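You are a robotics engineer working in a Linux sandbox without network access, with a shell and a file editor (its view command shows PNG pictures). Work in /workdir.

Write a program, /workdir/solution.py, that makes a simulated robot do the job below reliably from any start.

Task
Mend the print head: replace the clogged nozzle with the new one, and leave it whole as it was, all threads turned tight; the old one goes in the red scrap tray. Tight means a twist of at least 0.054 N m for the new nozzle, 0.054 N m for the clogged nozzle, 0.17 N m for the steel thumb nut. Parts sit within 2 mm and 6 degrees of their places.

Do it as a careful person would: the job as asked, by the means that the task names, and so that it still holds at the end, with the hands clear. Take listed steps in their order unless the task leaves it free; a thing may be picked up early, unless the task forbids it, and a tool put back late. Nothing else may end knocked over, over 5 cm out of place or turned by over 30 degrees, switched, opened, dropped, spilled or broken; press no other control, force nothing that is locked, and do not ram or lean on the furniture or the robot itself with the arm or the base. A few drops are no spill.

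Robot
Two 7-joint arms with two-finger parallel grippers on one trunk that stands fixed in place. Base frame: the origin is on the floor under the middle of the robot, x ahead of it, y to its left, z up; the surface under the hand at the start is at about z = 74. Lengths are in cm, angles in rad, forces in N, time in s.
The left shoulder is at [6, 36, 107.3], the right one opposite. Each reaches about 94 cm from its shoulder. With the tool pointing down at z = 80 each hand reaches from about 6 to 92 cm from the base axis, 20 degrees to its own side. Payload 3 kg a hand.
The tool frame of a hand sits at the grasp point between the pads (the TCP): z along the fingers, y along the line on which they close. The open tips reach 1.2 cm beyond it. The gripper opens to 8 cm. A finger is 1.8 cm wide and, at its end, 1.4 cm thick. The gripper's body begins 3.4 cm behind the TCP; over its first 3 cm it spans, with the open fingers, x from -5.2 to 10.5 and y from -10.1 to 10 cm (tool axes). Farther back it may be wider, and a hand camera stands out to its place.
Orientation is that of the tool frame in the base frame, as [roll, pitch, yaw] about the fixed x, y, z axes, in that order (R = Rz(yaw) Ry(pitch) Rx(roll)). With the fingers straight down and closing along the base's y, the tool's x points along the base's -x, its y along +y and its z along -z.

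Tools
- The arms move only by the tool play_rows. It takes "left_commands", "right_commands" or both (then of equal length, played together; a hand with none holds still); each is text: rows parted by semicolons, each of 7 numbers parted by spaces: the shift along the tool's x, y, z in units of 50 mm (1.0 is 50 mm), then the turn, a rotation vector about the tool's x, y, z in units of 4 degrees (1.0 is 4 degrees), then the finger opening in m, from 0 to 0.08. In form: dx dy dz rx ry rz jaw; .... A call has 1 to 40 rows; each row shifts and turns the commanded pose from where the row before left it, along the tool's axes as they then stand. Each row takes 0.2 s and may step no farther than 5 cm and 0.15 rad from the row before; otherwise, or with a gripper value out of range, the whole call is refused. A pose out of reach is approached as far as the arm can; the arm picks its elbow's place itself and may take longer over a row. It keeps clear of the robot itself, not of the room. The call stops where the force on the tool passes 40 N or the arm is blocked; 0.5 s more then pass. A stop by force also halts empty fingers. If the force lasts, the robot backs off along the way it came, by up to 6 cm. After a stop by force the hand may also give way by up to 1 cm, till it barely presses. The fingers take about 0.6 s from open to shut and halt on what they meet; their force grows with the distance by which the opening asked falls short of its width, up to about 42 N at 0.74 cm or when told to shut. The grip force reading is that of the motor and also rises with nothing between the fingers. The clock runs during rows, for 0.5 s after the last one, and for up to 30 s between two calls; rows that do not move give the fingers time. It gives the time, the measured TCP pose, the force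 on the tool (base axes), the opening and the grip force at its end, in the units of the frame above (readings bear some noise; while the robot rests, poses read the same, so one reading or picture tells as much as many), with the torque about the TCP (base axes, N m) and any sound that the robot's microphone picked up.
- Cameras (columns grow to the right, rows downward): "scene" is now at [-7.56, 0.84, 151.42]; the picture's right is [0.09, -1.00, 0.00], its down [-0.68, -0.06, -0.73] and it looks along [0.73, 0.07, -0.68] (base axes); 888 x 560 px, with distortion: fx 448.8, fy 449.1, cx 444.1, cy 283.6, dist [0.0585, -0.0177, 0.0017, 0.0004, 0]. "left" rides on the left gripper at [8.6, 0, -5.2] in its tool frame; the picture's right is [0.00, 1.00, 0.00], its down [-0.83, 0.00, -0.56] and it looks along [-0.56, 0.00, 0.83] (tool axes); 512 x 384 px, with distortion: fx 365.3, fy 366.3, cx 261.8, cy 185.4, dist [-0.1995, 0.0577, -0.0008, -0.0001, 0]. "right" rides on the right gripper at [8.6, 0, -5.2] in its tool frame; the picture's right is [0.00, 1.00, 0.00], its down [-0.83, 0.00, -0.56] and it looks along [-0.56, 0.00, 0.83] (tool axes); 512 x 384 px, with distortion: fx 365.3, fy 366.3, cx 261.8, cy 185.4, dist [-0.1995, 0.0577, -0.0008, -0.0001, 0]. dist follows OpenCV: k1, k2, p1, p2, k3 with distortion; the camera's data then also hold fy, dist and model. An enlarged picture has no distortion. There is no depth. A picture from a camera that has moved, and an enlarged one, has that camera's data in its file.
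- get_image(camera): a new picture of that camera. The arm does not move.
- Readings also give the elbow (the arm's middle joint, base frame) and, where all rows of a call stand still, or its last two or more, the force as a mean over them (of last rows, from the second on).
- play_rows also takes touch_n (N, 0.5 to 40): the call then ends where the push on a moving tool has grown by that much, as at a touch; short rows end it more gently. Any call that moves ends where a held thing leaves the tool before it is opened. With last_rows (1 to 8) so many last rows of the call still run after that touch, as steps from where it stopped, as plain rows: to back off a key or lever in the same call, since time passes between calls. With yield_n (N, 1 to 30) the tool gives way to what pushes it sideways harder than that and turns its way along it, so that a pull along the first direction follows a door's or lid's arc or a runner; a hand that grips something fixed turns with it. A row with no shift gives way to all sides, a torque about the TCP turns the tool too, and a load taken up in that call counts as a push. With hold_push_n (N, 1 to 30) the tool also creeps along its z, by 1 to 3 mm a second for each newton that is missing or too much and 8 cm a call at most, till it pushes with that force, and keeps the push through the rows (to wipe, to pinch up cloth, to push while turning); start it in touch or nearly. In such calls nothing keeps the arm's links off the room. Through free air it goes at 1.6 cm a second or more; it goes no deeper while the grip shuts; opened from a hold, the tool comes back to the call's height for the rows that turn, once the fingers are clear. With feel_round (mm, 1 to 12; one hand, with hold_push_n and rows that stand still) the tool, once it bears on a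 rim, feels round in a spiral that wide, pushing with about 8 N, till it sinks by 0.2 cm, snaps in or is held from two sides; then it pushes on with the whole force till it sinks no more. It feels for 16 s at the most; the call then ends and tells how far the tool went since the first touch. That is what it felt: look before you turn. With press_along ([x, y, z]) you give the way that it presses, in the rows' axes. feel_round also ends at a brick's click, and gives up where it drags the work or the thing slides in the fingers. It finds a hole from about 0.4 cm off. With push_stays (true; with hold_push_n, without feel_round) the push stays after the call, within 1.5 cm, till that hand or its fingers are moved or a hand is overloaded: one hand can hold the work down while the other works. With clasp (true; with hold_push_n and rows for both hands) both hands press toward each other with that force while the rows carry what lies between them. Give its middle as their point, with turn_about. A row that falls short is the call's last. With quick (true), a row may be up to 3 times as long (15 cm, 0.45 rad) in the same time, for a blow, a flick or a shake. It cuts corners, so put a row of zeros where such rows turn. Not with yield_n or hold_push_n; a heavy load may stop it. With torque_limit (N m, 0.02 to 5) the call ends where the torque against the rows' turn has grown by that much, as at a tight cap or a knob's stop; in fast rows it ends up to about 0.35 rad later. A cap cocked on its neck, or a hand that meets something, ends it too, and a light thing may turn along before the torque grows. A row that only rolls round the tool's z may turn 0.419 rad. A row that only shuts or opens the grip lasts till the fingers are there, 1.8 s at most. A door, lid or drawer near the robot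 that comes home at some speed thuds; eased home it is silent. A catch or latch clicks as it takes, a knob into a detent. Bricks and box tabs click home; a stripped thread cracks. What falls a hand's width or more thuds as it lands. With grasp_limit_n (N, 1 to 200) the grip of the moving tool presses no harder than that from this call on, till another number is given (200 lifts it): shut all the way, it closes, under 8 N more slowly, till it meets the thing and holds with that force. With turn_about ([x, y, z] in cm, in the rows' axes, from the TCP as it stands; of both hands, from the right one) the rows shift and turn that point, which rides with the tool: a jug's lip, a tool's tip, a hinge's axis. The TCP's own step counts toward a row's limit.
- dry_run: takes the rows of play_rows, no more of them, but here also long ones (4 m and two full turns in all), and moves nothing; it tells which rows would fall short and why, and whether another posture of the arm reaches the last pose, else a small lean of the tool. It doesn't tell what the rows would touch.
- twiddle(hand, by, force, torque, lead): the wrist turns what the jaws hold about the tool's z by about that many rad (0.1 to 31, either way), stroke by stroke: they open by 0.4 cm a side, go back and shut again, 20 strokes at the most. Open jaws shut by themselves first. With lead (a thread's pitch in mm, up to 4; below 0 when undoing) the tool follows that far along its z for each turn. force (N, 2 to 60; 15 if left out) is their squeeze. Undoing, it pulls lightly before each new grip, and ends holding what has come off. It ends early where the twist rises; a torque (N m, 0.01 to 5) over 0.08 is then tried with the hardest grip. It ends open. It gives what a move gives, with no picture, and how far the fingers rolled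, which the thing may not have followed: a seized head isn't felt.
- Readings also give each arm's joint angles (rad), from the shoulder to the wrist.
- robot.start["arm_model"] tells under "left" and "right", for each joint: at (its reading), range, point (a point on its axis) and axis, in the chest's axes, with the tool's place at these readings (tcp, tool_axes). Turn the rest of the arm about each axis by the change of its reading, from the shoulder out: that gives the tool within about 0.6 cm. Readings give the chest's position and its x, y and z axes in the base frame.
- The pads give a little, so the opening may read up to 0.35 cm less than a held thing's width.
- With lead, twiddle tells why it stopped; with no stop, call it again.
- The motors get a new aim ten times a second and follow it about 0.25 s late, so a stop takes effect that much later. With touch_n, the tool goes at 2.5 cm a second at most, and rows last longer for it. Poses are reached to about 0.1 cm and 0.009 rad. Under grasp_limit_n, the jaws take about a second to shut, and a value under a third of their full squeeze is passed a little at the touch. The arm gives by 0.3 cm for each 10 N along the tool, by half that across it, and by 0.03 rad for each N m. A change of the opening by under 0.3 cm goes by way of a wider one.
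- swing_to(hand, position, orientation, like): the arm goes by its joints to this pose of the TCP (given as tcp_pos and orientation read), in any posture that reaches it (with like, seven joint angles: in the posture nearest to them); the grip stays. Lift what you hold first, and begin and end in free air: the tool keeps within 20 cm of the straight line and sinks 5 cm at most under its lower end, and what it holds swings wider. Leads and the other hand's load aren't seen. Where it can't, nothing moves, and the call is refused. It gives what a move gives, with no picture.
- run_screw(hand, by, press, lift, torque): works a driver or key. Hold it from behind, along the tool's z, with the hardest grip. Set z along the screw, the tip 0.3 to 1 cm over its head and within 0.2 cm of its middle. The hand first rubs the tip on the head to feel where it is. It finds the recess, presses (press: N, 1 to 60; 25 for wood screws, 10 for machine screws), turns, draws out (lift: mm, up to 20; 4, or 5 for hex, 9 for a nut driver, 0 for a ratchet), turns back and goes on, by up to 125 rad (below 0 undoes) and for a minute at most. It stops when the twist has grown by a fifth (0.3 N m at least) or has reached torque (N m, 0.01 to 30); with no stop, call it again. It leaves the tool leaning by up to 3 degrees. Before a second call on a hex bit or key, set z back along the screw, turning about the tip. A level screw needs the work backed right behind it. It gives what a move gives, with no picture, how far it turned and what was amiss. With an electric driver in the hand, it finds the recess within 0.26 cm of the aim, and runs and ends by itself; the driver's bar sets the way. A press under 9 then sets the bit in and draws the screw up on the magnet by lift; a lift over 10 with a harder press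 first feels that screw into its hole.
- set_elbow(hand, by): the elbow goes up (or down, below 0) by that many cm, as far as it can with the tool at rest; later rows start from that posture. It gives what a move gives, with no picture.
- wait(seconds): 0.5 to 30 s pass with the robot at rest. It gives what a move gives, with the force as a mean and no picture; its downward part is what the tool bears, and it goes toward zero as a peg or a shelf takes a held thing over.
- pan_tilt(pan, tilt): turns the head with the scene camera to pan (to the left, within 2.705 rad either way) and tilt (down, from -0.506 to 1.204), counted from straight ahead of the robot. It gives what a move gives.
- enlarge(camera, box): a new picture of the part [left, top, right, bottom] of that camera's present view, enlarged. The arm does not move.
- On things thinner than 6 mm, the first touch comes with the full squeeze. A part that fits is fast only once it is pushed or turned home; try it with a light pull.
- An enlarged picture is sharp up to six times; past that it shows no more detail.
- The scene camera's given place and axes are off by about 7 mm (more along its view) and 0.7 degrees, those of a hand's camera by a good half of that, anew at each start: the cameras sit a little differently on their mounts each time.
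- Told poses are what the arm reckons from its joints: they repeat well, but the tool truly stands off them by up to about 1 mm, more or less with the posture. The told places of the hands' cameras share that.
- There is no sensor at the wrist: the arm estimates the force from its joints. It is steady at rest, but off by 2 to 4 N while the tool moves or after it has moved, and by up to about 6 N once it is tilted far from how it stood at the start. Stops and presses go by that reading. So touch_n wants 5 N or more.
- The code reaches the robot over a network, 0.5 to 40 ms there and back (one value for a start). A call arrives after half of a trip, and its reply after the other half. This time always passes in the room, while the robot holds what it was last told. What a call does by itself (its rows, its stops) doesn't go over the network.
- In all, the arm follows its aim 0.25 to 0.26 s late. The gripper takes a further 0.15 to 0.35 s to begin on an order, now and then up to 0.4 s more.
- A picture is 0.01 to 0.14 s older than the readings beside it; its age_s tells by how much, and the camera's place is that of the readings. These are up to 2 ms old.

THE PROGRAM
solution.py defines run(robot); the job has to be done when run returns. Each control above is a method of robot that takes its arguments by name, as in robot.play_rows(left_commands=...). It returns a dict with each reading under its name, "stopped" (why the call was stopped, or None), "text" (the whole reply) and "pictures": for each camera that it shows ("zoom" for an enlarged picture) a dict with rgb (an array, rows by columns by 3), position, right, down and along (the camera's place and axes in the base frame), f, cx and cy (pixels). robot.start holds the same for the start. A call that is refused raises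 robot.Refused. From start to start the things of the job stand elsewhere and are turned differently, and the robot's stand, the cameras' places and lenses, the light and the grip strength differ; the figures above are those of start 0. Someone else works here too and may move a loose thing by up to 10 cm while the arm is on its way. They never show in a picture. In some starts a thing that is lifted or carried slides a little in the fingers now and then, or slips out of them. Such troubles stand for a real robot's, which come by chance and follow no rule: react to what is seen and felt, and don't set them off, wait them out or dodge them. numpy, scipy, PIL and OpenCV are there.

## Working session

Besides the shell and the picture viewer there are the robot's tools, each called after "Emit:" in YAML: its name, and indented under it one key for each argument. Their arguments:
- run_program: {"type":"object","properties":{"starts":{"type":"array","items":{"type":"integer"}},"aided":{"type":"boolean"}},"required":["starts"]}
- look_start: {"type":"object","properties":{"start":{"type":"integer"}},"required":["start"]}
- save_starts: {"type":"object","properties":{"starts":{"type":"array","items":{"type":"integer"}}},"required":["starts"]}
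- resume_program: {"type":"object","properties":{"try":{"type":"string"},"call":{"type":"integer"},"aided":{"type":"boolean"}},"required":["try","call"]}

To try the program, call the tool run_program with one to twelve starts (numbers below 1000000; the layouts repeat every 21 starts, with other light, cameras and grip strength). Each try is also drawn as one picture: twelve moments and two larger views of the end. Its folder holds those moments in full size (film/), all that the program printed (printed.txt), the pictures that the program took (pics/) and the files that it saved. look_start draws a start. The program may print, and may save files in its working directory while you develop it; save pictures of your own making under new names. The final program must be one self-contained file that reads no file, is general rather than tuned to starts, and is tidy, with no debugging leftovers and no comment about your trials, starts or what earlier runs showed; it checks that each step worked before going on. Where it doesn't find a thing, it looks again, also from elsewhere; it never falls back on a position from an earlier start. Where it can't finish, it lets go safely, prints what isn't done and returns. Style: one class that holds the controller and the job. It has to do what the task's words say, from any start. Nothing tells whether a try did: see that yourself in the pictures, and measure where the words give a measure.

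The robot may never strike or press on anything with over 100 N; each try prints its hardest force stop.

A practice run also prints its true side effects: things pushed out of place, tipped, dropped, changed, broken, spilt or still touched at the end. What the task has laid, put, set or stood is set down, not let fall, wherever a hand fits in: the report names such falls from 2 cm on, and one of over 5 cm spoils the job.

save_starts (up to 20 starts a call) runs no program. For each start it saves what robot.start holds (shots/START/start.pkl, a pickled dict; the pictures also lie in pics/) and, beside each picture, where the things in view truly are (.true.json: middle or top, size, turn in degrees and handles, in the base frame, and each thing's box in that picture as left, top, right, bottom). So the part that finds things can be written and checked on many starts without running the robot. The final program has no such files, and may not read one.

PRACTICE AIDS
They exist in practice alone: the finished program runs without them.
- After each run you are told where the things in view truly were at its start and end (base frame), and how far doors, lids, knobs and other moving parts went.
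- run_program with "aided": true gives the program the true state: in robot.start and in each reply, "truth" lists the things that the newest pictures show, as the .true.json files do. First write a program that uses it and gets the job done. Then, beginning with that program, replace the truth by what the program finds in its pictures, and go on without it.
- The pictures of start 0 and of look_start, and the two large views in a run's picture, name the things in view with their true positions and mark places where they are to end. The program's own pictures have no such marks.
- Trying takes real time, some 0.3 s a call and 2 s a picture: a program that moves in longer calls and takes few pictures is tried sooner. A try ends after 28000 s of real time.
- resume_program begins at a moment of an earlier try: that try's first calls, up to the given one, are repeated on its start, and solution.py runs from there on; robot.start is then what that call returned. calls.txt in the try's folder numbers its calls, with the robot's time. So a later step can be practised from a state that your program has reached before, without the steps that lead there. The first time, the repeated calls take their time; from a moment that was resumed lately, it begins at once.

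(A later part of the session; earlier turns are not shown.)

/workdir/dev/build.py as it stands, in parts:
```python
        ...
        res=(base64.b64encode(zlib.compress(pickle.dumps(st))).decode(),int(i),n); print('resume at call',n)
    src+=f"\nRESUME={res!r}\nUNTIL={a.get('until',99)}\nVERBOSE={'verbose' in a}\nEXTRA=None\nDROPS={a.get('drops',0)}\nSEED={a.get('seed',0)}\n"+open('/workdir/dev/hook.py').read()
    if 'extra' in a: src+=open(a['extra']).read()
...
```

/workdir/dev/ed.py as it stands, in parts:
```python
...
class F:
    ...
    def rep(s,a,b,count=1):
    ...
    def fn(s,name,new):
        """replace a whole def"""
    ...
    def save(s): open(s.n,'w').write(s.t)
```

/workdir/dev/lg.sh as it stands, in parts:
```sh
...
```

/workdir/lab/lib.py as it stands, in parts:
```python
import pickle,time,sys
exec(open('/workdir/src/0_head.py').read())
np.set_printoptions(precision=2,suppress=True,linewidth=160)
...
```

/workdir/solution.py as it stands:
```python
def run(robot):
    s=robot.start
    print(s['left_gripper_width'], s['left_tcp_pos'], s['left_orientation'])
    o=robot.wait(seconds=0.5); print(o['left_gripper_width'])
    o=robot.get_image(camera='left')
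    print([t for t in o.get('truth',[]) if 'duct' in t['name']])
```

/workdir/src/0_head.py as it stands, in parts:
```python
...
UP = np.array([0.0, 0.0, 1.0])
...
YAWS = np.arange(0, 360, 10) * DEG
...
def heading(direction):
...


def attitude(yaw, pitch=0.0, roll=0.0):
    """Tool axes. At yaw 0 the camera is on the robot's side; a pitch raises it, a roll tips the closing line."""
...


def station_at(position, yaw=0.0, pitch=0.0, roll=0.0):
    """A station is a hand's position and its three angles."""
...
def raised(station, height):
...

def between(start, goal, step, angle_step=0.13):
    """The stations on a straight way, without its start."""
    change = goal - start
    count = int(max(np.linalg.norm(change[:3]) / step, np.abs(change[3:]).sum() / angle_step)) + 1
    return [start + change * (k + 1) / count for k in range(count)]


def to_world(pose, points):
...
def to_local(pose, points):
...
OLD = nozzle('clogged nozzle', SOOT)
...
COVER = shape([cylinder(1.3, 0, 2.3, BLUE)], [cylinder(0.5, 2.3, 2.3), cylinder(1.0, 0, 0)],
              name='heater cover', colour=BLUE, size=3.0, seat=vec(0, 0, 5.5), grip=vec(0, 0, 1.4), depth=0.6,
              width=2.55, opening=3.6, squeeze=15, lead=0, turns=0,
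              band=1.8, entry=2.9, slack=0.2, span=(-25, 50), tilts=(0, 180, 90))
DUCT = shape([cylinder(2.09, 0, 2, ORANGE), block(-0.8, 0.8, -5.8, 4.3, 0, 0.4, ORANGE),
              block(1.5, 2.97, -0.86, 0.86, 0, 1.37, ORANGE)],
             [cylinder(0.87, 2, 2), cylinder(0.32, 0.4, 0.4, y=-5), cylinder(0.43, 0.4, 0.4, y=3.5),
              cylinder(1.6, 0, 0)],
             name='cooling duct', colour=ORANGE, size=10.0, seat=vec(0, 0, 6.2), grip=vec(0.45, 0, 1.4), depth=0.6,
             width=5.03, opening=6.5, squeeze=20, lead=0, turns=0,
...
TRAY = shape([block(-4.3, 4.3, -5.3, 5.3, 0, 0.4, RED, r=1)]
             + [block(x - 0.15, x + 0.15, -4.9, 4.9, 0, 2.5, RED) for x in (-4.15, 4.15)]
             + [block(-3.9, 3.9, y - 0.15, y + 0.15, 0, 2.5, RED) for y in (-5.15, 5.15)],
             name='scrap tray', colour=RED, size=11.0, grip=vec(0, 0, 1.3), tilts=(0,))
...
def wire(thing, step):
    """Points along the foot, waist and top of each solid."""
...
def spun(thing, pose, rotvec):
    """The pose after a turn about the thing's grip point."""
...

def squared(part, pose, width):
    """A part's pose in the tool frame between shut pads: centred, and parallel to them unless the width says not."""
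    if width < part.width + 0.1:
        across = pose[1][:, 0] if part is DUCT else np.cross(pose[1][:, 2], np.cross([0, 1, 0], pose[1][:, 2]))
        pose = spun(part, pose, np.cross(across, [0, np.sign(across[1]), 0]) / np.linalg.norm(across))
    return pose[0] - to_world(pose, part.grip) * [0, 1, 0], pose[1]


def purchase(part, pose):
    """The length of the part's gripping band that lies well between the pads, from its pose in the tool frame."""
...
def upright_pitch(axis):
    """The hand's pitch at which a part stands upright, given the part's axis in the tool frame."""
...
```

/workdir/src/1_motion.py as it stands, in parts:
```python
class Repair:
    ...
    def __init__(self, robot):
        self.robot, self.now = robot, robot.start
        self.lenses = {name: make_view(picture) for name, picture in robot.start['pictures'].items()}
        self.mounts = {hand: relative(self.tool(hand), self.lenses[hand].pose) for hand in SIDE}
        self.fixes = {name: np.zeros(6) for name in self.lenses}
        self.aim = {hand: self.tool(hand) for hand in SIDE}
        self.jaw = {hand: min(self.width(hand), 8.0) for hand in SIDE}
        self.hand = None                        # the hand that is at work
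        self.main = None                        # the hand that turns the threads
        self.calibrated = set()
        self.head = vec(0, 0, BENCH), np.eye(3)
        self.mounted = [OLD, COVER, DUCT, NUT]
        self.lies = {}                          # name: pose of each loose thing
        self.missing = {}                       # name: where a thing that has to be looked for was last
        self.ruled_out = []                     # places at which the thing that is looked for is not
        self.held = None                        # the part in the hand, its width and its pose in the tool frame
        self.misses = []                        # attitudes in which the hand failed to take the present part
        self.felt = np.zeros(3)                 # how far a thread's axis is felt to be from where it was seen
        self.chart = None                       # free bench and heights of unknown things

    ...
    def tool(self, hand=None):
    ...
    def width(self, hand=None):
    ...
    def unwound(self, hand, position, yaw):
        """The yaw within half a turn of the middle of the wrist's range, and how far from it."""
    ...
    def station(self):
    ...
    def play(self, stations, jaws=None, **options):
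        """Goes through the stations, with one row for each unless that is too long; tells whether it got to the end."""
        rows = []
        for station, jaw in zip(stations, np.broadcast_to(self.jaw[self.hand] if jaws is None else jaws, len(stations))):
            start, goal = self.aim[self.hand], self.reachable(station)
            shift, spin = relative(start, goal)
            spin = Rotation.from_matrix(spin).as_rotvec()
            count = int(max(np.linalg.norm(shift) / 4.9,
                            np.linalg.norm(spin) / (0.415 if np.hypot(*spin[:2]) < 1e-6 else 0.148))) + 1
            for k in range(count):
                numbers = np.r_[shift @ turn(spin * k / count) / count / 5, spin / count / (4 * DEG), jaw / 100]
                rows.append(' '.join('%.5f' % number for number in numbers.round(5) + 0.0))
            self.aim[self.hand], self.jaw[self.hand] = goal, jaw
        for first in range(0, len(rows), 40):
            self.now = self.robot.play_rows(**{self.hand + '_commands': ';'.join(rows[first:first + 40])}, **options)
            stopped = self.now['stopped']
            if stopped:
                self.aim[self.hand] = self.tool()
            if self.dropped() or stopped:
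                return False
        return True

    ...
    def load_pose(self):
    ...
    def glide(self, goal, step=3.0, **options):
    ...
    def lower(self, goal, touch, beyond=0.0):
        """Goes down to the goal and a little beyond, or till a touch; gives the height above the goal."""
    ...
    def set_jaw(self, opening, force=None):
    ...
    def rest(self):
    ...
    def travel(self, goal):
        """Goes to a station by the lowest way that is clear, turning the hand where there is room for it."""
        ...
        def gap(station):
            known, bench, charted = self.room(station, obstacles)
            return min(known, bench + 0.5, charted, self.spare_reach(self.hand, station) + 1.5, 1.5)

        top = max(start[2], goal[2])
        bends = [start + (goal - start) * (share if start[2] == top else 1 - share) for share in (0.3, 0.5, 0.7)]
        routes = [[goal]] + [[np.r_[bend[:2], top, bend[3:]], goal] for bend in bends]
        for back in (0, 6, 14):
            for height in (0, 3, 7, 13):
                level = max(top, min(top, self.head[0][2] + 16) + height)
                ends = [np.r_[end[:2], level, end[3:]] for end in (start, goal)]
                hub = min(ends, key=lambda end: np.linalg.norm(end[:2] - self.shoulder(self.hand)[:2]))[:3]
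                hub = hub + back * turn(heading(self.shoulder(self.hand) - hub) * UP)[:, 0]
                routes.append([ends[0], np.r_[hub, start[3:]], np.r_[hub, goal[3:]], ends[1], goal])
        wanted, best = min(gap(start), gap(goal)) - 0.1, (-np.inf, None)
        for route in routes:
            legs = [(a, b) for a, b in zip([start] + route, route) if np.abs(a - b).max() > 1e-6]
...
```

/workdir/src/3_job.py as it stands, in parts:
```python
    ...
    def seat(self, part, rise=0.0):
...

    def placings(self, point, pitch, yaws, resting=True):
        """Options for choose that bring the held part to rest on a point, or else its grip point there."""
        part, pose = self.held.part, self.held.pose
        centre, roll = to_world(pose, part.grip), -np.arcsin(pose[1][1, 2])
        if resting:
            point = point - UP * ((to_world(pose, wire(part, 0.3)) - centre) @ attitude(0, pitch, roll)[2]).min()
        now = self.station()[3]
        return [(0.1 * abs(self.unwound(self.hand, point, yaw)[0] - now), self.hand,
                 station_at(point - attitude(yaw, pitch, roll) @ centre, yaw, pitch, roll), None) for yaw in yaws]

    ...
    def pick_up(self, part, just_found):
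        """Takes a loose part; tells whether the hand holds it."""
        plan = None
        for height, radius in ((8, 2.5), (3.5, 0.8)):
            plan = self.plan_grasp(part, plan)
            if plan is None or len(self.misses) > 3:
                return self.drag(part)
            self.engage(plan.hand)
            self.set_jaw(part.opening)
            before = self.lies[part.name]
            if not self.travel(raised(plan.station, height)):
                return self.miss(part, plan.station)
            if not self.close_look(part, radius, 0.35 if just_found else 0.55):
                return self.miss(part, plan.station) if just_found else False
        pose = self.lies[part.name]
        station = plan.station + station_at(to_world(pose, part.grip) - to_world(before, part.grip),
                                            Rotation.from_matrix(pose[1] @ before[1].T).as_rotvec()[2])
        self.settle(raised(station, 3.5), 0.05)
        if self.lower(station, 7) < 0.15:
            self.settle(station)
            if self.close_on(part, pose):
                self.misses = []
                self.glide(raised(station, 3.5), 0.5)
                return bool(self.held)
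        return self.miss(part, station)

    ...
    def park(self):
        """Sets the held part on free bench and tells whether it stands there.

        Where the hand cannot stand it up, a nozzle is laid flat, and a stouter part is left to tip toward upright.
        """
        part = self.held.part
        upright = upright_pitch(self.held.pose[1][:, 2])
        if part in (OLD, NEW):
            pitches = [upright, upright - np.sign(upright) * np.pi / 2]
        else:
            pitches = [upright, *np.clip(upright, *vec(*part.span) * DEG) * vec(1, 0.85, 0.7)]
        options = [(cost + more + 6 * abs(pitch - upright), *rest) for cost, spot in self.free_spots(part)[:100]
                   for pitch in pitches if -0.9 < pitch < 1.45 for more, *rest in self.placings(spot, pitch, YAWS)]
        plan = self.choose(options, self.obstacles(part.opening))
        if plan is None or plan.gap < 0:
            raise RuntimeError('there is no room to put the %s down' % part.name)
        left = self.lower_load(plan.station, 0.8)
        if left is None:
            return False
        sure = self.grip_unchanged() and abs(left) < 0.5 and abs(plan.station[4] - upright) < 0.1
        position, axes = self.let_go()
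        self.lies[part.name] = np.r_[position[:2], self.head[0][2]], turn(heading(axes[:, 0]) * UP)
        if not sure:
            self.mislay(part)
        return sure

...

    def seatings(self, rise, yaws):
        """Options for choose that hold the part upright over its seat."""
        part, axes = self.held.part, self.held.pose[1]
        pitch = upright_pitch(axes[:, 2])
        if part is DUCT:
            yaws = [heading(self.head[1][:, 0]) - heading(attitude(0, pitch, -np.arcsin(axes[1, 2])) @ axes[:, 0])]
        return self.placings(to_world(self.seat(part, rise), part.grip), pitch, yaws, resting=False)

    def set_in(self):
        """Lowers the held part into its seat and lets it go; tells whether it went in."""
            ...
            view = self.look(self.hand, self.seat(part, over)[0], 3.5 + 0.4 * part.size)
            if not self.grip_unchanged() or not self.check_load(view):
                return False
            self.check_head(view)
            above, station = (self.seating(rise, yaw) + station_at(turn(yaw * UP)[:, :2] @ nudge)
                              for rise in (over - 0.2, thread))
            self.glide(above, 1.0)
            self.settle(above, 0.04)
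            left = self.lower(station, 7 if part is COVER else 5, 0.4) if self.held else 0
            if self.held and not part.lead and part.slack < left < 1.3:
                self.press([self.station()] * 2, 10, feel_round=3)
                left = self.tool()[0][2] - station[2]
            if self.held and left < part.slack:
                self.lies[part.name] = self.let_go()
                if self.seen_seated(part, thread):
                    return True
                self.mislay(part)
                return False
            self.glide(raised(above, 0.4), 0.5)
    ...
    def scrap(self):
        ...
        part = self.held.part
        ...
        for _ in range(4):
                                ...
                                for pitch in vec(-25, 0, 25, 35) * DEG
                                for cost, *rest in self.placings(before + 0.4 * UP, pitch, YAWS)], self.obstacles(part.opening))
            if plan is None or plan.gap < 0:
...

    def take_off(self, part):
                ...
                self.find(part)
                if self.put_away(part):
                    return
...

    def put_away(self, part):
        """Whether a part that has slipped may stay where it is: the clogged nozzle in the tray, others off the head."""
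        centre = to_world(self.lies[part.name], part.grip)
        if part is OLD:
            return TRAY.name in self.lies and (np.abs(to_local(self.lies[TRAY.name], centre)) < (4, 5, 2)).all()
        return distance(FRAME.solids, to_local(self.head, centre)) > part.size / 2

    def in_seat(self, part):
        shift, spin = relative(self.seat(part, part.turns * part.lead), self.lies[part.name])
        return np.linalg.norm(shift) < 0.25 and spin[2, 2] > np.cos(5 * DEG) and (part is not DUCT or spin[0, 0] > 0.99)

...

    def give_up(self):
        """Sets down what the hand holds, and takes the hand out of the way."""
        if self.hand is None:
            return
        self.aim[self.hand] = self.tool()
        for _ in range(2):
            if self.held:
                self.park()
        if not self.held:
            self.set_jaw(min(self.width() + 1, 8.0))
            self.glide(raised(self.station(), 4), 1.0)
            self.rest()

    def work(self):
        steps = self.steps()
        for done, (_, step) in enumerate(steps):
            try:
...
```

```bash
cd /workdir && cat > tmp/e.py <<'E'
import sys; sys.path.insert(0,'/workdir/dev')
from ed import F
f=F('0_head.py')
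f.fn('squared','''
def squared(part, pose, width):
    """A part's pose in the tool frame between shut pads: centred, and no more askew than their opening allows."""
    across = pose[1][:, 0] if part is DUCT else np.cross(pose[1][:, 2], np.cross([0, 1, 0], pose[1][:, 2]))
    skew = np.cross(across, [0, np.sign(across[1]), 0]) / np.linalg.norm(across)
    allowed = max(0, width - part.width - 0.06) / (0.7 * part.band)
    pose = spun(part, pose, skew * max(0, 1 - allowed / (np.linalg.norm(skew) + 1e-9)))
    return pose[0] - to_world(pose, part.grip) * [0, 1, 0], pose[1]
''')
f.rep('''def between(start, goal''','''def drawn_back(station, height):
    """The station raised within the plane between its fingers, so that neither comes to hide what lies there."""
    across = attitude(*station[3:])[:, 1]
    way = UP - across[2] * across
    return station + station_at(height * way / way[2])


def between(start, goal''')
f.save()
f=F('1_motion.py')
f.rep("for height in (0, 3, 7, 13):","for height in (0, 1.5, 3, 7, 13):")
f.rep('''            stopped = self.now['stopped']
''','''            stopped = self.now['stopped']
            self.heard += self.now.get('heard') or ''
''')
f.rep('''        self.chart = None   ''','''        self.heard = ''                         # the sounds since this was last cleared
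        self.chart = None   ''')
f.save()
f=F('3_job.py')
f.fn('placings','''
    def placings(self, point, yaws, pitch, roll=0.0, resting=True):
        """Options for choose that bring the held part to rest on a point, or else its grip point there."""
        part, pose = self.held.part, self.held.pose
        centre = to_world(pose, part.grip)
        if resting:
            point = point - UP * ((to_world(pose, wire(part, 0.3)) - centre) @ attitude(0, pitch, roll)[2]).min()
        now = self.station()[3]
        return [(0.1 * abs(self.unwound(self.hand, point, yaw)[0] - now), self.hand,
                 station_at(point - attitude(yaw, pitch, roll) @ centre, yaw, pitch, roll), None) for yaw in yaws]
''')
f.rep("self.travel(raised(plan.station, height))","self.travel(drawn_back(plan.station, height))")
f.rep("self.placings(spot, pitch, YAWS)","self.placings(spot, YAWS, pitch)")
f.rep("self.placings(before + 0.4 * UP, pitch, YAWS)","self.placings(before + 0.4 * UP, YAWS, pitch)")
f.rep("abs(left) < 0.5 and abs(plan.station[4] - upright) < 0.1","abs(left) < 0.5 and self.load_pose()[1][2, 2] > np.cos(0.1)")
f.fn('seatings','''
    def seatings(self, rise, yaws):
        """Options for choose that hold the part upright over its seat."""
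        part, axes = self.held.part, self.held.pose[1]
        pitch, roll = upright_pitch(axes[:, 2]), -np.arcsin(axes[1, 2])
        if part is DUCT:
            yaws = [heading(self.head[1][:, 0]) - heading(attitude(0, pitch, roll) @ axes[:, 0])]
        return self.placings(to_world(self.seat(part, rise), part.grip), yaws, pitch, roll, resting=False)
''')
f.rep('''            left = self.lower(station, 7 if part is COVER else 5, 0.4) if self.held else 0
            if self.held and not part.lead and part.slack < left < 1.3:
''','''            self.heard = ''
            left = self.lower(station, 7 if part is COVER else 5, 0.4) if self.held else 0
            short = left > part.slack or part is COVER and 'snap' not in self.heard
            if self.held and not part.lead and short and left < 1.3:
''')
f.fn('put_away','''
    def put_away(self, part):
        """Whether a part that has slipped may stay where it is: the clogged nozzle in the tray, others low outside it."""
        pose = self.lies[part.name]
        low = to_world(pose, wire(part, 0.3))[:, 2].max() < self.head[0][2] + 3.5
        if TRAY.name not in self.lies:
            return low and part is not OLD
        outside = (np.abs(to_local(self.lies[TRAY.name], to_world(pose, part.grip))[:2]) - (3.6, 4.6)).max()
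        return low and (outside < 0 if part is OLD else outside > 2)
''')
f.fn('give_up','''
    def give_up(self):
        """Sets down what the hand holds, and takes the hand out of the way."""
        if self.hand is None:
            return
        self.aim[self.hand] = self.tool()
        with suppress(RuntimeError):
            if self.held:
                self.park()
        if self.held:
            self.lower(np.r_[self.station()[:2], self.head[0][2], self.station()[3:]], 5)
        self.held = None
        self.set_jaw(min(self.width() + 1, 8.0))
        self.glide(raised(self.station(), 4), 1.0)
        self.rest()
''')
f.save()
E
python3 tmp/e.py && grep -h "TOUCH" runs/029*/log.txt | grep -o " w [0-9.]*" | sort | uniq -c | sort -k3 -n | tr '\n' ';'; grep -n "BENCH" src/*.py
```

```text
      3  w 0.19;      5  w 0.2;      3  w 0.21;      1  w 1.38;      3  w 1.39;      5  w 1.4;      1  w 1.42;      1  w 1.6;      2  w 2.26;      3  w 2.27;      5  w 2.28;      2  w 2.29;      1  w 2.3;      1  w 2.31;      1  w 2.32;      1  w 2.33;      2  w 2.34;      3  w 2.5;      4  w 2.52;      2  w 2.53;      1  w 2.54;      5  w 2.55;      2  w 2.56;      2  w 2.57;      6  w 5.02;      3  w 5.03;      5  w 5.04;      3  w 5.05;      1  w 5.06;src/0_head.py:20:BENCH = 74.0                # rough height of the work surface; a touch refines it
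src/1_motion.py:16:        self.head = vec(0, 0, BENCH), np.eye(3)
src/2_see.py:96:            found = [pose for score, pose in self.scan(self.look('scene', on_plane(lens, lens.centre, BENCH), 70), head)
```

```bash
cd /workdir && python3 dev/build.py drops=0.2 seed=1
```

```text
(no output)
```

Emit:
run_program:
  starts: [31,35,24,41,42,43,46,48,49,51]
  aided: true

```text
start 31: the program ran to its end; ended at 661 s after 344 calls; force stops 0; side effects: none; picture: runs/032_start31/film.png
truly, at the start (base frame, cm): cooling duct middle [76.4, 5.2, 81.2], turned -90.0 degrees; new nozzle middle [80.7, 3.0, 76.6], turned -95.0 degrees; silicone heater cover middle [76.0, 6.0, 80.7], turned -90.0 degrees; steel thumb nut middle [76.0, 1.0, 81.5], turned -90.0 degrees; clogged nozzle middle [76.0, 6.0, 80.4], turned -90.0 degrees; red scrap tray top [77.0, 21.5, 74.4], turned -90.0 degrees; printed plant pot middle [65.0, -24.0, 76.4], turned -90.0 degrees; printed impeller middle [65.0, -33.0, 75.3], turned -70.0 degrees; shipping label middle [84.2, -29.3, 81.5], turned -45.0 degrees; red scrap tray middle [77.0, 21.5, 75.2], turned -90.0 degrees
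truly, at the end (base frame, cm): cooling duct middle [76.4, 5.3, 81.2], turned -90.0 degrees; new nozzle middle [76.0, 6.0, 80.4], turned -95.0 degrees; silicone heater cover middle [76.0, 6.0, 80.7], turned -88.0 degrees; steel thumb nut middle [76.0, 1.0, 81.5], turned -35.0 degrees; clogged nozzle middle [78.0, 21.7, 75.2], turned 142.0 degrees; red scrap tray top [77.0, 21.5, 74.4], turned -90.0 degrees
truly, parts that move: small shipping carton left bottom flap turns from 90 (shut) to 0 (open) degrees: 0 at the start, 0 to 0 on the way, 0 at the end; small shipping carton left wall turns from 90 (shut) to 0 (open) degrees: 2 at the start, 2 to 2 on the way, 2 at the end; small shipping carton left top flap turns from 90 (shut) to 0 (open) degrees: 0 at the start, 0 to 0 on the way, 0 at the end
{'finds': 1, 'parks': 3, 'setins': 4}
done #344 t661 real 762

start 35: the program ran to its end; ended at 1145 s after 579 calls; force stops 4, the hardest at 40 N; side effects: none; picture: runs/032_start35/film.png
truly, at the start (base frame, cm): cooling duct middle [76.4, 5.2, 81.2], turned -90.0 degrees; new nozzle middle [92.4, -13.4, 76.0], turned -5.0 degrees; silicone heater cover middle [76.0, 6.0, 80.7], turned -90.0 degrees; steel thumb nut middle [76.0, 1.0, 81.5], turned -90.0 degrees; clogged nozzle middle [76.0, 6.0, 80.4], turned -90.0 degrees; red scrap tray top [77.0, 21.5, 74.4], turned -90.0 degrees; printed plant pot middle [65.0, -24.0, 76.4], turned -90.0 degrees; printed impeller middle [65.0, -33.0, 75.3], turned -70.0 degrees; shipping label middle [84.2, -29.3, 81.5], turned -45.0 degrees; label feeder middle [86.1, -27.4, 77.7], turned -45.0 degrees; red scrap tray middle [77.0, 21.5, 75.2], turned -90.0 degrees; small shipping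 carton left bottom flap middle [64.5, -48.0, 74.8], turned to 0.0 degrees (shut 90.0, open 0.0); small shipping carton left wall middle [73.0, -48.0, 74.8], turned to 2.0 degrees (shut 90.0, open 0.0); small shipping carton front bottom flap middle [64.1, -51.5, 74.2], turned to 0.0 degrees (shut 90.0, open 0.0); small shipping carton middle [73.0, -51.5, 74.2], turned -90.0 degrees; small shipping carton left top flap middle [81.5, -48.0, 74.8], turned to 0.0 degrees (shut 90.0, open 0.0)
truly, at the end (base frame, cm): cooling duct middle [76.4, 5.2, 81.2], turned -90.0 degrees; new nozzle middle [76.0, 6.0, 80.4], turned -5.0 degrees; silicone heater cover middle [76.0, 6.0, 80.7], turned -88.0 degrees; steel thumb nut middle [76.0, 1.0, 81.5], turned -49.0 degrees; clogged nozzle middle [76.6, 22.0, 75.1], turned -29.0 degrees; red scrap tray top [77.0, 21.5, 74.4], turned -90.0 degrees
truly, parts that move: small shipping carton left bottom flap turns from 90 (shut) to 0 (open) degrees: 0 at the start, 0 to 0 on the way, 0 at the end; small shipping carton left wall turns from 90 (shut) to 0 (open) degrees: 2 at the start, 2 to 2 on the way, 2 at the end; small shipping carton front bottom flap turns from 90 (shut) to 0 (open) degrees: 0 at the start, 0 to 0 on the way, 0 at the end; small shipping carton left top flap turns from 90 (shut) to 0 (open) degrees: 0 at the start, 0 to 0 on the way, 0 at the end; small shipping carton front top flap turns from 90 (shut) to 0 (open) degrees: 0 at the start, 0 to 0 on the way, 0 at the end
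{'drops': 2, 'injected': 2, 'finds': 12, 'misses': 8, 'parks': 3, 'setins': 5, 'drags': 1, 'presses': 1}
done #579 t1145 real 1173

start 24: the program ran to its end; ended at 606 s after 282 calls; force stops 0; side effects: none; picture: runs/032_start24/film.png
truly, at the start (base frame, cm): cooling duct middle [76.4, -4.8, 81.2], turned -90.0 degrees; new nozzle middle [71.4, -13.8, 76.0], turned 158.0 degrees; silicone heater cover middle [76.0, -4.0, 80.7], turned -90.0 degrees; steel thumb nut middle [76.0, -9.0, 81.5], turned -90.0 degrees; clogged nozzle middle [76.0, -4.0, 80.4], turned -90.0 degrees; red scrap tray top [77.0, 11.5, 74.4], turned -90.0 degrees; printed plant pot middle [65.0, -34.0, 76.4], turned -90.0 degrees; printed impeller middle [65.0, -43.0, 75.3], turned -70.0 degrees; red scrap tray middle [77.0, 11.5, 75.2], turned -90.0 degrees; shipping label middle [84.2, -39.3, 81.5], turned -45.0 degrees; label feeder middle [86.1, -37.4, 77.7], turned -45.0 degrees; small shipping carton left bottom flap middle [64.5, -58.0, 74.8], turned to 0.0 degrees (shut 90.0, open 0.0)
truly, at the end (base frame, cm): cooling duct middle [61.3, 4.4, 76.4], turned -88.0 degrees; silicone heater cover middle [76.0, -4.0, 80.7], turned -88.0 degrees; steel thumb nut middle [65.0, -4.5, 74.9], turned -31.0 degrees; clogged nozzle middle [76.2, 11.4, 75.1], turned 89.0 degrees; red scrap tray top [77.0, 11.5, 74.4], turned -90.0 degrees; printed plant pot middle [65.0, -34.0, 76.4], turned -90.0 degrees; printed impeller middle [65.0, -43.0, 75.3], turned -70.0 degrees
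truly, parts that move: small shipping carton left bottom flap turns from 90 (shut) to 0 (open) degrees: 0 at the start, 0 to 0 on the way, 0 at the end; small shipping carton left wall turns from 90 (shut) to 0 (open) degrees: 2 at the start, 2 to 2 on the way, 2 at the end; small shipping carton left top flap turns from 90 (shut) to 0 (open) degrees: 0 at the start, 0 to 0 on the way, 0 at the end; small shipping carton front bottom flap turns from 90 (shut) to 0 (open) degrees: 0 at the start, 0 to 0 on the way, 0 at the end; small shipping carton front top flap turns from 90 (shut) to 0 (open) degrees: 0 at the start, 0 to 0 on the way, 0 at the end
FAILED put on the cooling duct #278 RuntimeError('the cooling duct was not found')
{'drops': 1, 'injected': 1, 'finds': 1, 'parks': 3, 'setins': 3}

start 41: the program ran to its end; ended at 506 s after 222 calls; force stops 0; side effects: none; picture: runs/032_start41/film.png
truly, at the start (base frame, cm): cooling duct middle [81.4, 10.2, 81.2], turned -90.0 degrees; new nozzle middle [77.3, 12.3, 76.6], turned -53.0 degrees; silicone heater cover middle [81.0, 11.0, 80.7], turned -90.0 degrees; steel thumb nut middle [81.0, 6.0, 81.5], turned -90.0 degrees; clogged nozzle middle [81.0, 11.0, 80.4], turned -90.0 degrees; red scrap tray top [82.0, 26.5, 74.4], turned -90.0 degrees; printed plant pot middle [70.0, -19.0, 76.4], turned -90.0 degrees; printed impeller middle [70.0, -28.0, 75.3], turned -70.0 degrees; shipping label middle [89.2, -24.3, 81.5], turned -45.0 degrees; small shipping carton left bottom flap middle [69.5, -43.0, 74.8], turned to 0.0 degrees (shut 90.0, open 0.0); label feeder middle [91.1, -22.4, 77.7], turned -45.0 degrees; small shipping carton left wall middle [78.0, -43.0, 74.8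], turned to 2.0 degrees (shut 90.0, open 0.0); small shipping carton front bottom flap middle [69.1, -46.5, 74.2], turned to 0.0 degrees (shut 90.0, open 0.0); small shipping carton middle [78.0, -46.5, 74.2], turned -90.0 degrees; small shipping carton left top flap middle [86.5, -43.0, 74.8], turned to 0.0 degrees (shut 90.0, open 0.0)
truly, at the end (base frame, cm): cooling duct middle [73.2, 8.9, 75.0], turned -86.0 degrees; new nozzle middle [78.9, -3.8, 74.7], turned -140.0 degrees; silicone heater cover middle [72.1, 20.3, 75.1], turned -81.0 degrees; steel thumb nut middle [72.9, -0.1, 74.9], turned -7.0 degrees; clogged nozzle middle [81.4, 25.9, 75.1], turned -10.0 degrees; red scrap tray top [82.0, 26.6, 74.4], turned -90.0 degrees
truly, parts that move: small shipping carton left bottom flap turns from 90 (shut) to 0 (open) degrees: 0 at the start, 0 to 0 on the way, 0 at the end; small shipping carton left wall turns from 90 (shut) to 0 (open) degrees: 2 at the start, 2 to 2 on the way, 2 at the end; small shipping carton front bottom flap turns from 90 (shut) to 0 (open) degrees: 0 at the start, 0 to 0 on the way, 0 at the end; small shipping carton left top flap turns from 90 (shut) to 0 (open) degrees: 0 at the start, 0 to 0 on the way, 0 at the end
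FAILED put on the new nozzle #219 RuntimeError('the print head could not be measured')
{'drops': 1, 'injected': 1, 'finds': 4, 'parks': 4, 'setins': 1, 'drags': 1, 'presses': 1}

start 42: the program ran to its end; ended at 676 s after 334 calls; force stops 0; side effects: none; picture: runs/032_start42/film.png
truly, at the start (base frame, cm): cooling duct middle [76.4, 0.2, 81.2], turned -90.0 degrees; new nozzle middle [66.3, -16.8, 76.0], turned -162.0 degrees; silicone heater cover middle [76.0, 1.0, 80.7], turned -90.0 degrees; steel thumb nut middle [76.0, -4.0, 81.5], turned -90.0 degrees; clogged nozzle middle [76.0, 1.0, 80.4], turned -90.0 degrees; red scrap tray top [77.0, 16.5, 74.4], turned -90.0 degrees; printed plant pot middle [65.0, -29.0, 76.4], turned -90.0 degrees; printed impeller middle [65.0, -38.0, 75.3], turned -70.0 degrees; red scrap tray middle [77.0, 16.5, 75.2], turned -90.0 degrees; shipping label middle [84.2, -34.3, 81.5], turned -45.0 degrees; label feeder middle [86.1, -32.4, 77.7], turned -45.0 degrees
truly, at the end (base frame, cm): cooling duct middle [76.5, 0.2, 81.2], turned -90.0 degrees; new nozzle middle [76.0, 1.0, 80.4], turned -165.0 degrees; silicone heater cover middle [76.0, 1.0, 80.7], turned -103.0 degrees; steel thumb nut middle [76.0, -4.0, 81.5], turned -51.0 degrees; clogged nozzle middle [76.9, 16.5, 75.2], turned 130.0 degrees; red scrap tray top [77.0, 16.5, 74.4], turned -90.0 degrees; printed impeller middle [65.0, -38.0, 75.3], turned -70.0 degrees; printed plant pot middle [65.0, -29.0, 76.4], turned -90.0 degrees
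truly, parts that move: small shipping carton left bottom flap turns from 90 (shut) to 0 (open) degrees: 0 at the start, 0 to 0 on the way, 0 at the end; small shipping carton left wall turns from 90 (shut) to 0 (open) degrees: 2 at the start, 2 to 2 on the way, 2 at the end; small shipping carton left top flap turns from 90 (shut) to 0 (open) degrees: 0 at the start, 0 to 0 on the way, 0 at the end; small shipping carton front bottom flap turns from 90 (shut) to 0 (open) degrees: 0 at the start, 0 to 0 on the way, 0 at the end
{'drops': 1, 'injected': 1, 'finds': 1, 'parks': 3, 'setins': 4}
done #334 t676 real 799

start 43: the program ran to its end; ended at 746 s after 390 calls; force stops 1, the hardest at 40 N; side effects: head duct on the floor; picture: runs/032_start43/film.png
truly, at the start (base frame, cm): cooling duct middle [76.4, 5.2, 81.2], turned -90.0 degrees; new nozzle middle [66.4, 17.8, 76.0], turned -64.0 degrees; silicone heater cover middle [76.0, 6.0, 80.7], turned -90.0 degrees; steel thumb nut middle [76.0, 1.0, 81.5], turned -90.0 degrees; clogged nozzle middle [76.0, 6.0, 80.4], turned -90.0 degrees; red scrap tray top [77.0, 21.5, 74.4], turned -90.0 degrees; printed plant pot middle [65.0, -24.0, 76.4], turned -90.0 degrees; printed impeller middle [65.0, -33.0, 75.3], turned -70.0 degrees; shipping label middle [84.2, -29.3, 81.5], turned -45.0 degrees; label feeder middle [86.1, -27.4, 77.7], turned -45.0 degrees; small shipping carton left bottom flap middle [64.5, -48.0, 74.8], turned to 0.0 degrees (shut 90.0, open 0.0); small shipping carton left wall middle [73.0, -48.0, 74.8], turned to 2.0 degrees (shut 90.0, open 0.0); small shipping carton front bottom flap middle [64.1, -51.5, 74.2], turned to 0.0 degrees (shut 90.0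, open 0.0); red scrap tray middle [77.0, 21.5, 75.2], turned -90.0 degrees; small shipping carton middle [73.0, -51.5, 74.2], turned -90.0 degrees
truly, at the end (base frame, cm): cooling duct middle [11.0, 28.1, 1.0], turned -159.0 degrees; new nozzle middle [76.0, 6.0, 80.4], turned -30.0 degrees; silicone heater cover middle [76.0, 6.0, 80.7], turned -125.0 degrees; steel thumb nut middle [71.0, -6.5, 74.9], turned -64.0 degrees; clogged nozzle middle [77.9, 21.2, 75.2], turned 151.0 degrees; red scrap tray top [77.0, 21.5, 74.4], turned -90.0 degrees
truly, parts that move: small shipping carton left bottom flap turns from 90 (shut) to 0 (open) degrees: 0 at the start, 0 to 0 on the way, 0 at the end; small shipping carton left wall turns from 90 (shut) to 0 (open) degrees: 2 at the start, 2 to 2 on the way, 2 at the end; small shipping carton front bottom flap turns from 90 (shut) to 0 (open) degrees: 0 at the start, 0 to 0 on the way, 0 at the end; small shipping carton left top flap turns from 90 (shut) to 0 (open) degrees: 0 at the start, 0 to 0 on the way, 0 at the end; small shipping carton front top flap turns from 90 (shut) to 0 (open) degrees: 0 at the start, 0 to 0 on the way, 0 at the end
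FAILED put on the cooling duct #387 RuntimeError('the cooling duct was not found')
{'drops': 2, 'injected': 2, 'finds': 6, 'misses': 1, 'parks': 6, 'setins': 7}

start 46: the program ran to its end; ended at 549 s after 261 calls; force stops 0; side effects: none; picture: runs/032_start46/film.png
truly, at the start (base frame, cm): cooling duct middle [76.4, 0.2, 81.2], turned -90.0 degrees; new nozzle middle [73.1, -13.8, 76.0], turned 25.0 degrees; silicone heater cover middle [76.0, 1.0, 80.7], turned -90.0 degrees; steel thumb nut middle [76.0, -4.0, 81.5], turned -90.0 degrees; clogged nozzle middle [76.0, 1.0, 80.4], turned -90.0 degrees; red scrap tray top [77.0, 16.5, 74.4], turned -90.0 degrees; printed plant pot middle [65.0, -29.0, 76.4], turned -90.0 degrees; shipping label middle [84.2, -34.3, 81.5], turned -45.0 degrees; printed impeller middle [65.0, -38.0, 75.3], turned -70.0 degrees; label feeder middle [86.1, -32.4, 77.7], turned -45.0 degrees; red scrap tray middle [77.0, 16.5, 75.2], turned -90.0 degrees; small shipping carton left bottom flap middle [64.5, -53.0, 74.8], turned to 0.0 degrees (shut 90.0, open 0.0); small shipping carton left wall middle [73.0, -53.0, 74.8], turned to 2.0 degrees (shut 90.0, open 0.0); small shipping carton front bottom flap middle [64.1, -56.5, 74.2], turned to 0.0 degrees (shut 90.0, open 0.0)
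truly, at the end (base frame, cm): cooling duct middle [64.0, -0.2, 75.0], turned -90.0 degrees; new nozzle middle [70.4, -17.6, 74.7], turned -80.0 degrees; silicone heater cover middle [66.6, 11.0, 75.1], turned -89.0 degrees; steel thumb nut middle [67.9, -10.1, 74.9], turned -8.0 degrees; clogged nozzle middle [77.1, 15.8, 75.2], turned -43.0 degrees; red scrap tray top [77.0, 16.5, 74.4], turned -90.0 degrees; printed impeller middle [65.0, -38.0, 75.3], turned -70.0 degrees; printed plant pot middle [65.0, -29.0, 76.4], turned -90.0 degrees
truly, parts that move: small shipping carton left bottom flap turns from 90 (shut) to 0 (open) degrees: 0 at the start, 0 to 0 on the way, 0 at the end; small shipping carton left wall turns from 90 (shut) to 0 (open) degrees: 2 at the start, 2 to 2 on the way, 2 at the end; small shipping carton front bottom flap turns from 90 (shut) to 0 (open) degrees: 0 at the start, 0 to 0 on the way, 0 at the end; small shipping carton left top flap turns from 90 (shut) to 0 (open) degrees: 0 at the start, 0 to 0 on the way, 0 at the end
FAILED put on the new nozzle #256 RuntimeError('there is no room to take the new nozzle')
{'drops': 2, 'injected': 1, 'finds': 5, 'parks': 6, 'setins': 4, 'drags': 1}

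start 48: the program ran to its end; ended at 732 s after 348 calls; force stops 0; side effects: none; picture: runs/032_start48/film.png
truly, at the start (base frame, cm): cooling duct middle [76.4, 0.2, 81.2], turned -90.0 degrees; new nozzle middle [77.0, -10.9, 76.0], turned 80.0 degrees; silicone heater cover middle [76.0, 1.0, 80.7], turned -90.0 degrees; steel thumb nut middle [76.0, -4.0, 81.5], turned -90.0 degrees; clogged nozzle middle [76.0, 1.0, 80.4], turned -90.0 degrees; red scrap tray top [77.0, 16.5, 74.4], turned -90.0 degrees; printed plant pot middle [65.0, -29.0, 76.4], turned -90.0 degrees; printed impeller middle [65.0, -38.0, 75.3], turned -70.0 degrees; shipping label middle [84.2, -34.3, 81.5], turned -45.0 degrees; red scrap tray middle [77.0, 16.5, 75.2], turned -90.0 degrees; label feeder middle [86.1, -32.4, 77.7], turned -45.0 degrees; small shipping carton left bottom flap middle [64.5, -53.0, 74.8], turned to 0.0 degrees (shut 90.0, open 0.0); small shipping carton left wall middle [73.0, -53.0, 74.8], turned to 2.0 degrees (shut 90.0, open 0.0); small shipping carton front bottom flap middle [64.1, -56.5, 74.2], turned to 0.0 degrees (shut 90.0, open 0.0); small shipping carton middle [73.0, -56.5, 74.2], turned -90.0 degrees; small shipping carton left top flap middle [81.5, -53.0, 74.8], turned to 0.0 degrees (shut 90.0, open 0.0)
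truly, at the end (base frame, cm): cooling duct middle [76.5, 0.2, 81.2], turned -90.0 degrees; new nozzle middle [76.0, 1.0, 80.4], turned 80.0 degrees; silicone heater cover middle [76.0, 1.0, 80.7], turned -104.0 degrees; steel thumb nut middle [76.0, -4.0, 81.5], turned -49.0 degrees; clogged nozzle middle [76.8, 16.1, 75.2], turned 141.0 degrees; red scrap tray top [77.0, 16.5, 74.4], turned -90.0 degrees; printed impeller middle [65.0, -38.0, 75.3], turned -70.0 degrees; printed plant pot middle [65.0, -29.0, 76.4], turned -90.0 degrees
truly, parts that move: small shipping carton left bottom flap turns from 90 (shut) to 0 (open) degrees: 0 at the start, 0 to 0 on the way, 0 at the end; small shipping carton left wall turns from 90 (shut) to 0 (open) degrees: 2 at the start, 2 to 2 on the way, 2 at the end; small shipping carton front bottom flap turns from 90 (shut) to 0 (open) degrees: 0 at the start, 0 to 0 on the way, 0 at the end; small shipping carton left top flap turns from 90 (shut) to 0 (open) degrees: 0 at the start, 0 to 0 on the way, 0 at the end
{'drops': 1, 'injected': 1, 'finds': 1, 'parks': 3, 'setins': 4}
done #348 t732 real 874

start 49: the program ran to its end; ended at 1279 s after 695 calls; force stops 3, the hardest at 40 N; side effects: none; picture: runs/032_start49/film.png
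truly, at the start (base frame, cm): cooling duct middle [76.4, 10.2, 81.2], turned -90.0 degrees; new nozzle middle [87.4, 20.5, 76.0], turned -51.0 degrees; silicone heater cover middle [76.0, 11.0, 80.7], turned -90.0 degrees; steel thumb nut middle [76.0, 6.0, 81.5], turned -90.0 degrees; clogged nozzle middle [76.0, 11.0, 80.4], turned -90.0 degrees; red scrap tray top [77.0, 26.5, 74.4], turned -90.0 degrees; printed plant pot middle [65.0, -19.0, 76.4], turned -90.0 degrees; shipping label middle [84.2, -24.3, 81.5], turned -45.0 degrees; printed impeller middle [65.0, -28.0, 75.3], turned -70.0 degrees; red scrap tray middle [77.0, 26.5, 75.2], turned -90.0 degrees; label feeder middle [86.1, -22.4, 77.7], turned -45.0 degrees; small shipping carton left bottom flap middle [64.5, -43.0, 74.8], turned to 0.0 degrees (shut 90.0, open 0.0); small shipping carton left wall middle [73.0, -43.0, 74.8], turned to 2.0 degrees (shut 90.0, open 0.0)
truly, at the end (base frame, cm): cooling duct middle [76.5, 10.2, 81.2], turned -90.0 degrees; new nozzle middle [76.0, 11.0, 80.4], turned -58.0 degrees; silicone heater cover middle [76.0, 11.0, 80.7], turned -39.0 degrees; steel thumb nut middle [76.0, 6.0, 81.5], turned -51.0 degrees; clogged nozzle middle [77.6, 26.2, 75.1], turned 151.0 degrees; red scrap tray top [77.3, 26.4, 74.4], turned -90.0 degrees; small shipping carton left bottom flap middle [64.5, -43.0, 74.8], turned to 0.0 degrees (shut 90.0, open 0.0)
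truly, parts that move: small shipping carton left bottom flap turns from 90 (shut) to 0 (open) degrees: 0 at the start, 0 to 0 on the way, 0 at the end; small shipping carton left wall turns from 90 (shut) to 0 (open) degrees: 2 at the start, 2 to 2 on the way, 2 at the end; small shipping carton front bottom flap turns from 90 (shut) to 0 (open) degrees: 0 at the start, 0 to 0 on the way, 0 at the end; small shipping carton left top flap turns from 90 (shut) to 0 (open) degrees: 0 at the start, 0 to 0 on the way, 0 at the end
{'drops': 3, 'injected': 3, 'finds': 13, 'parks': 5, 'setins': 10, 'drags': 6, 'presses': 8, 'reach': 9}
done #695 t1279 real 1330

start 51: the program ran to its end; ended at 818 s after 424 calls; force stops 0; side effects: head clogged was dropped, not set down; picture: runs/032_start51/film.png
truly, at the start (base frame, cm): cooling duct middle [76.4, 10.2, 81.2], turned -90.0 degrees; new nozzle middle [75.1, -0.4, 76.0], turned -50.0 degrees; silicone heater cover middle [76.0, 11.0, 80.7], turned -90.0 degrees; steel thumb nut middle [76.0, 6.0, 81.5], turned -90.0 degrees; clogged nozzle middle [76.0, 11.0, 80.4], turned -90.0 degrees; red scrap tray top [77.0, 26.5, 74.4], turned -90.0 degrees; printed plant pot middle [65.0, -19.0, 76.4], turned -90.0 degrees; printed impeller middle [65.0, -28.0, 75.3], turned -70.0 degrees; shipping label middle [84.2, -24.3, 81.5], turned -45.0 degrees; small shipping carton left bottom flap middle [64.5, -43.0, 74.8], turned to 0.0 degrees (shut 90.0, open 0.0); label feeder middle [86.1, -22.4, 77.7], turned -45.0 degrees; small shipping carton front bottom flap middle [64.1, -46.5, 74.2], turned to 0.0 degrees (shut 90.0, open 0.0); small shipping carton left wall middle [73.0, -43.0,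 74.8], turned to 2.0 degrees (shut 90.0, open 0.0); red scrap tray middle [77.0, 26.5, 75.2], turned -90.0 degrees; small shipping carton middle [73.0, -46.5, 74.2], turned -90.0 degrees
truly, at the end (base frame, cm): cooling duct middle [76.4, 10.3, 81.2], turned -90.0 degrees; new nozzle middle [76.0, 11.0, 80.4], turned -55.0 degrees; silicone heater cover middle [76.0, 11.0, 80.7], turned -94.0 degrees; steel thumb nut middle [76.0, 6.0, 81.5], turned -46.0 degrees; clogged nozzle middle [79.7, 28.3, 75.1], turned -8.0 degrees; red scrap tray top [77.3, 26.3, 74.4], turned -90.0 degrees; small shipping carton left bottom flap middle [64.5, -43.0, 74.8], turned to 0.0 degrees (shut 90.0, open 0.0); small shipping carton front bottom flap middle [64.1, -46.5, 74.2], turned to 0.0 degrees (shut 90.0, open 0.0)
truly, parts that move: small shipping carton left bottom flap turns from 90 (shut) to 0 (open) degrees: 0 at the start, 0 to 0 on the way, 0 at the end; small shipping carton front bottom flap turns from 90 (shut) to 0 (open) degrees: 0 at the start, 0 to 0 on the way, 0 at the end; small shipping carton left wall turns from 90 (shut) to 0 (open) degrees: 2 at the start, 2 to 2 on the way, 2 at the end; small shipping carton left top flap turns from 90 (shut) to 0 (open) degrees: 0 at the start, 0 to 0 on the way, 0 at the end
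{'drops': 1, 'injected': 1, 'finds': 3, 'misses': 2, 'parks': 3, 'setins': 4}
done #424 t818 real 982
```

```bash
cd /workdir; echo "--- 24"; dev/lg.sh 032_start24 7 200 | grep -v "^ File\|^ ~\|^ try\|Traceback" | head -30; echo "--- 41"; dev/lg.sh 032_start41 5 200 | grep -v "^ File\|^ ~\|^ try\|Traceback"| head -60
```

```text
--- 24
== 7 put on the DUCT #224 t482 real 634
 choose plan_grasp 292 right [63.6 6.0 76.0] yaw 90 pitch 0 roll 0 cost 0.0 room [2.8 0.8 3. ] spare 8.5
 choose plan_grasp 90 right [63.6 6.0 76.0] yaw 90 pitch 0 roll 0 cost 0.0 room [2.8 0.8 3. ] spare 8.5
 fit look DUCT v227 0.9 [63.6 5.2 75.0] yaw -90 tilt 0.0 TRUE ([63.6, 5.3, 75.0], -90.0, 0)
 search verify DUCT 0.70
 choose plan_grasp 90 right [63.6 6.0 76.0] yaw 90 pitch 0 roll 0 cost 0.0 room [2.8 0.8 3. ] spare 8.4
 fit look DUCT v230 0.9 [63.6 5.2 75.0] yaw -90 tilt 0.0 TRUE ([63.6, 5.3, 75.0], -90.0, 0)
 search verify DUCT 0.73
 choose set_in 1 right [76.5 -3.9 82.2] yaw 90 pitch 0 roll 0 cost 0.0 room [1.5 7.0 3. ] spare 3.1
 INJECT DUCT [63.6 6.0 82.9]
 DROPPED #236 {'DUCT': array([63.59, 6.01, 85.8])}
 < set_in False
 > find #236 t503 DUCT
 scan DUCT v246 12 ['0.4 [61.8 4.5 75.0] yaw 80 tilt 180.0 TRUE ([61.3, 4.4, 76.4], -88.0, 90)
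 scan DUCT v247 9 ['0.4 [61.8 4.5 75.0] yaw 80 tilt 180.0 TRUE ([61.3, 4.4, 76.4], -88.0, 90)
 stance DUCT [249, 252] 0.1 [61.7 4.7 75.1] yaw -261 tilt 161.3 TRUE ([61.3, 4.4, 76.4], -88.0, 90)
 < examine False
 scan DUCT v262 1 ['0.3 [98.2 -13.2 75.0] yaw -80 tilt 180.0'] TRUE ([61.3, 4.4, 76.4], -88.0, 90)
 scan DUCT v263 1 ['0.3 [98.3 -13.3 75.0] yaw -80 tilt 180.0'] TRUE ([61.3, 4.4, 76.4], -88.0, 90)
 stance DUCT [265, 267] 0.1 [96.1 -13.9 78.8] yaw -110 tilt 180.0 TRUE ([61.3, 4.4, 76.4], -88.0, 90)
 < examine False
 self.find(part)
 r = getattr(Repair, name)(s, *a, **k)
 raise RuntimeError('the %s was not found' % thing.name)
RuntimeError: the DUCT was not found

--- 41
== 5 put on the NEW #154 t377 real 557
 choose plan_grasp 9504 left [77.2 12.3 78.2] yaw -0 pitch 0 roll 0 cost 0.8 room [0.5 2.9 3. ] spare 5.1
 fit look NEW v158 0.5 [77.3 12.3 76.7] yaw -90 tilt 0.0 TRUE ([68.9, 22.0, 74.8], -76.0, 90)
 search verify NEW 0.14
 fit look NEW v161 0.3 [77.3 12.3 76.7] yaw -90 tilt 0.0 TRUE ([68.9, 22.0, 74.8], -76.0, 90)
 < pick_up False
 > find #161 t388 NEW
 scan NEW v164 3 ['0.3 [68.7 21.9 74.7] yaw -70 tilt 90.0 TRUE ([68.9, 22.0, 74.8], -76.0, 90)
 scan NEW v165 1 ['0.3 [68.8 22.0 74.7] yaw -70 tilt 90.0'] TRUE ([68.9, 22.0, 74.8], -76.0, 90)
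 stance NEW [168, 170] 0.8 [68.8 22.0 74.8 ] yaw 15 tilt 90.0 TRUE ([68.9, 22.0, 74.8], -76.0, 90)
 choose plan_grasp 56 left [69.0 22.1 75.8] yaw -165 pitch 0 roll 0 cost 12.5 room [-0.1 0.5 3. ] spare 15.1
 choose plan_grasp 78 left [68.9 22.0 75.6] yaw -165 pitch 0 roll 0 cost 8.9 room [-0.0 0.3 3. ] spare 15.2
 > drag #170 t395 NEW
 choose drag 1296 left [69.4 22.2 76.6] yaw -30 pitch 0 roll 0 cost 3.9 room [0.0 1.3 3. ] spare 14.9
 < pick_up False
 > find #175 t420 NEW
 scan NEW v178 2 ['0.4 [68.6 20.2 74.7] yaw -90 tilt 90.0 TRUE ([68.8, 20.2, 74.7], 83.0, 80)
 scan NEW v179 1 ['0.4 [68.6 20.1 74.7] yaw -90 tilt 90.0'] TRUE ([68.8, 20.2, 74.7], 83.0, 80)
 stance NEW [182, 184] 0.8 [68.7 20.2 74.7] yaw -54 tilt 77.2 TRUE ([68.8, 20.2, 74.7], 83.0, 80)
 choose plan_grasp 80 left [69.3 20.1 75.7] yaw -182 pitch 0 roll 0 cost 8.3 room [-0.1 0.4 3. ] spare 14.4
 choose plan_grasp 81 left [68.8 20.2 75.7] yaw -182 pitch 0 roll 0 cost 4.5 room [0.3 0.4 3. ] spare 14.9
 fit look NEW v187 0.7 [68.7 20.1 74.7] yaw -56 tilt 77.2 TRUE ([68.8, 20.2, 74.7], 83.0, 80)
 search verify NEW 0.49
 choose plan_grasp 81 left [68.8 20.1 75.7] yaw -184 pitch 0 roll 0 cost 4.9 room [0.2 0.4 3. ] spare 14.9
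 fit look NEW v190 0.6 [68.7 20.1 74.7] yaw -56 tilt 77.2 TRUE ([68.8, 20.2, 74.7], 83.0, 80)
 search verify NEW 0.29
 choose set_in 36 left [79.9 11.0 81.6] yaw -180 pitch 77 roll 0 cost 2.8 room [0.1 3.5 3. ] spare 12.1
 < set_in False
 > park #195 t445
 choose park 7200 left [79.1 -3.1 75.7] yaw -50 pitch -13 roll 0 cost 15.9 room [0.9 0.2 1.1] spare 0.6
 < park False
 > find #199 t462 NEW
 > calibrate #200 t463
 self.find(part)
 r = getattr(Repair, name)(s, *a, **k)
 for camera, view in self.outlooks(last):
 self.turn_to(last)
 self.engage(max(spare, key=spare.get))
 self.calibrate(hand)
 r = getattr(Repair, name)(s, *a, **k)
 raise RuntimeError('the head could not be measured')
RuntimeError: the head could not be measured
```

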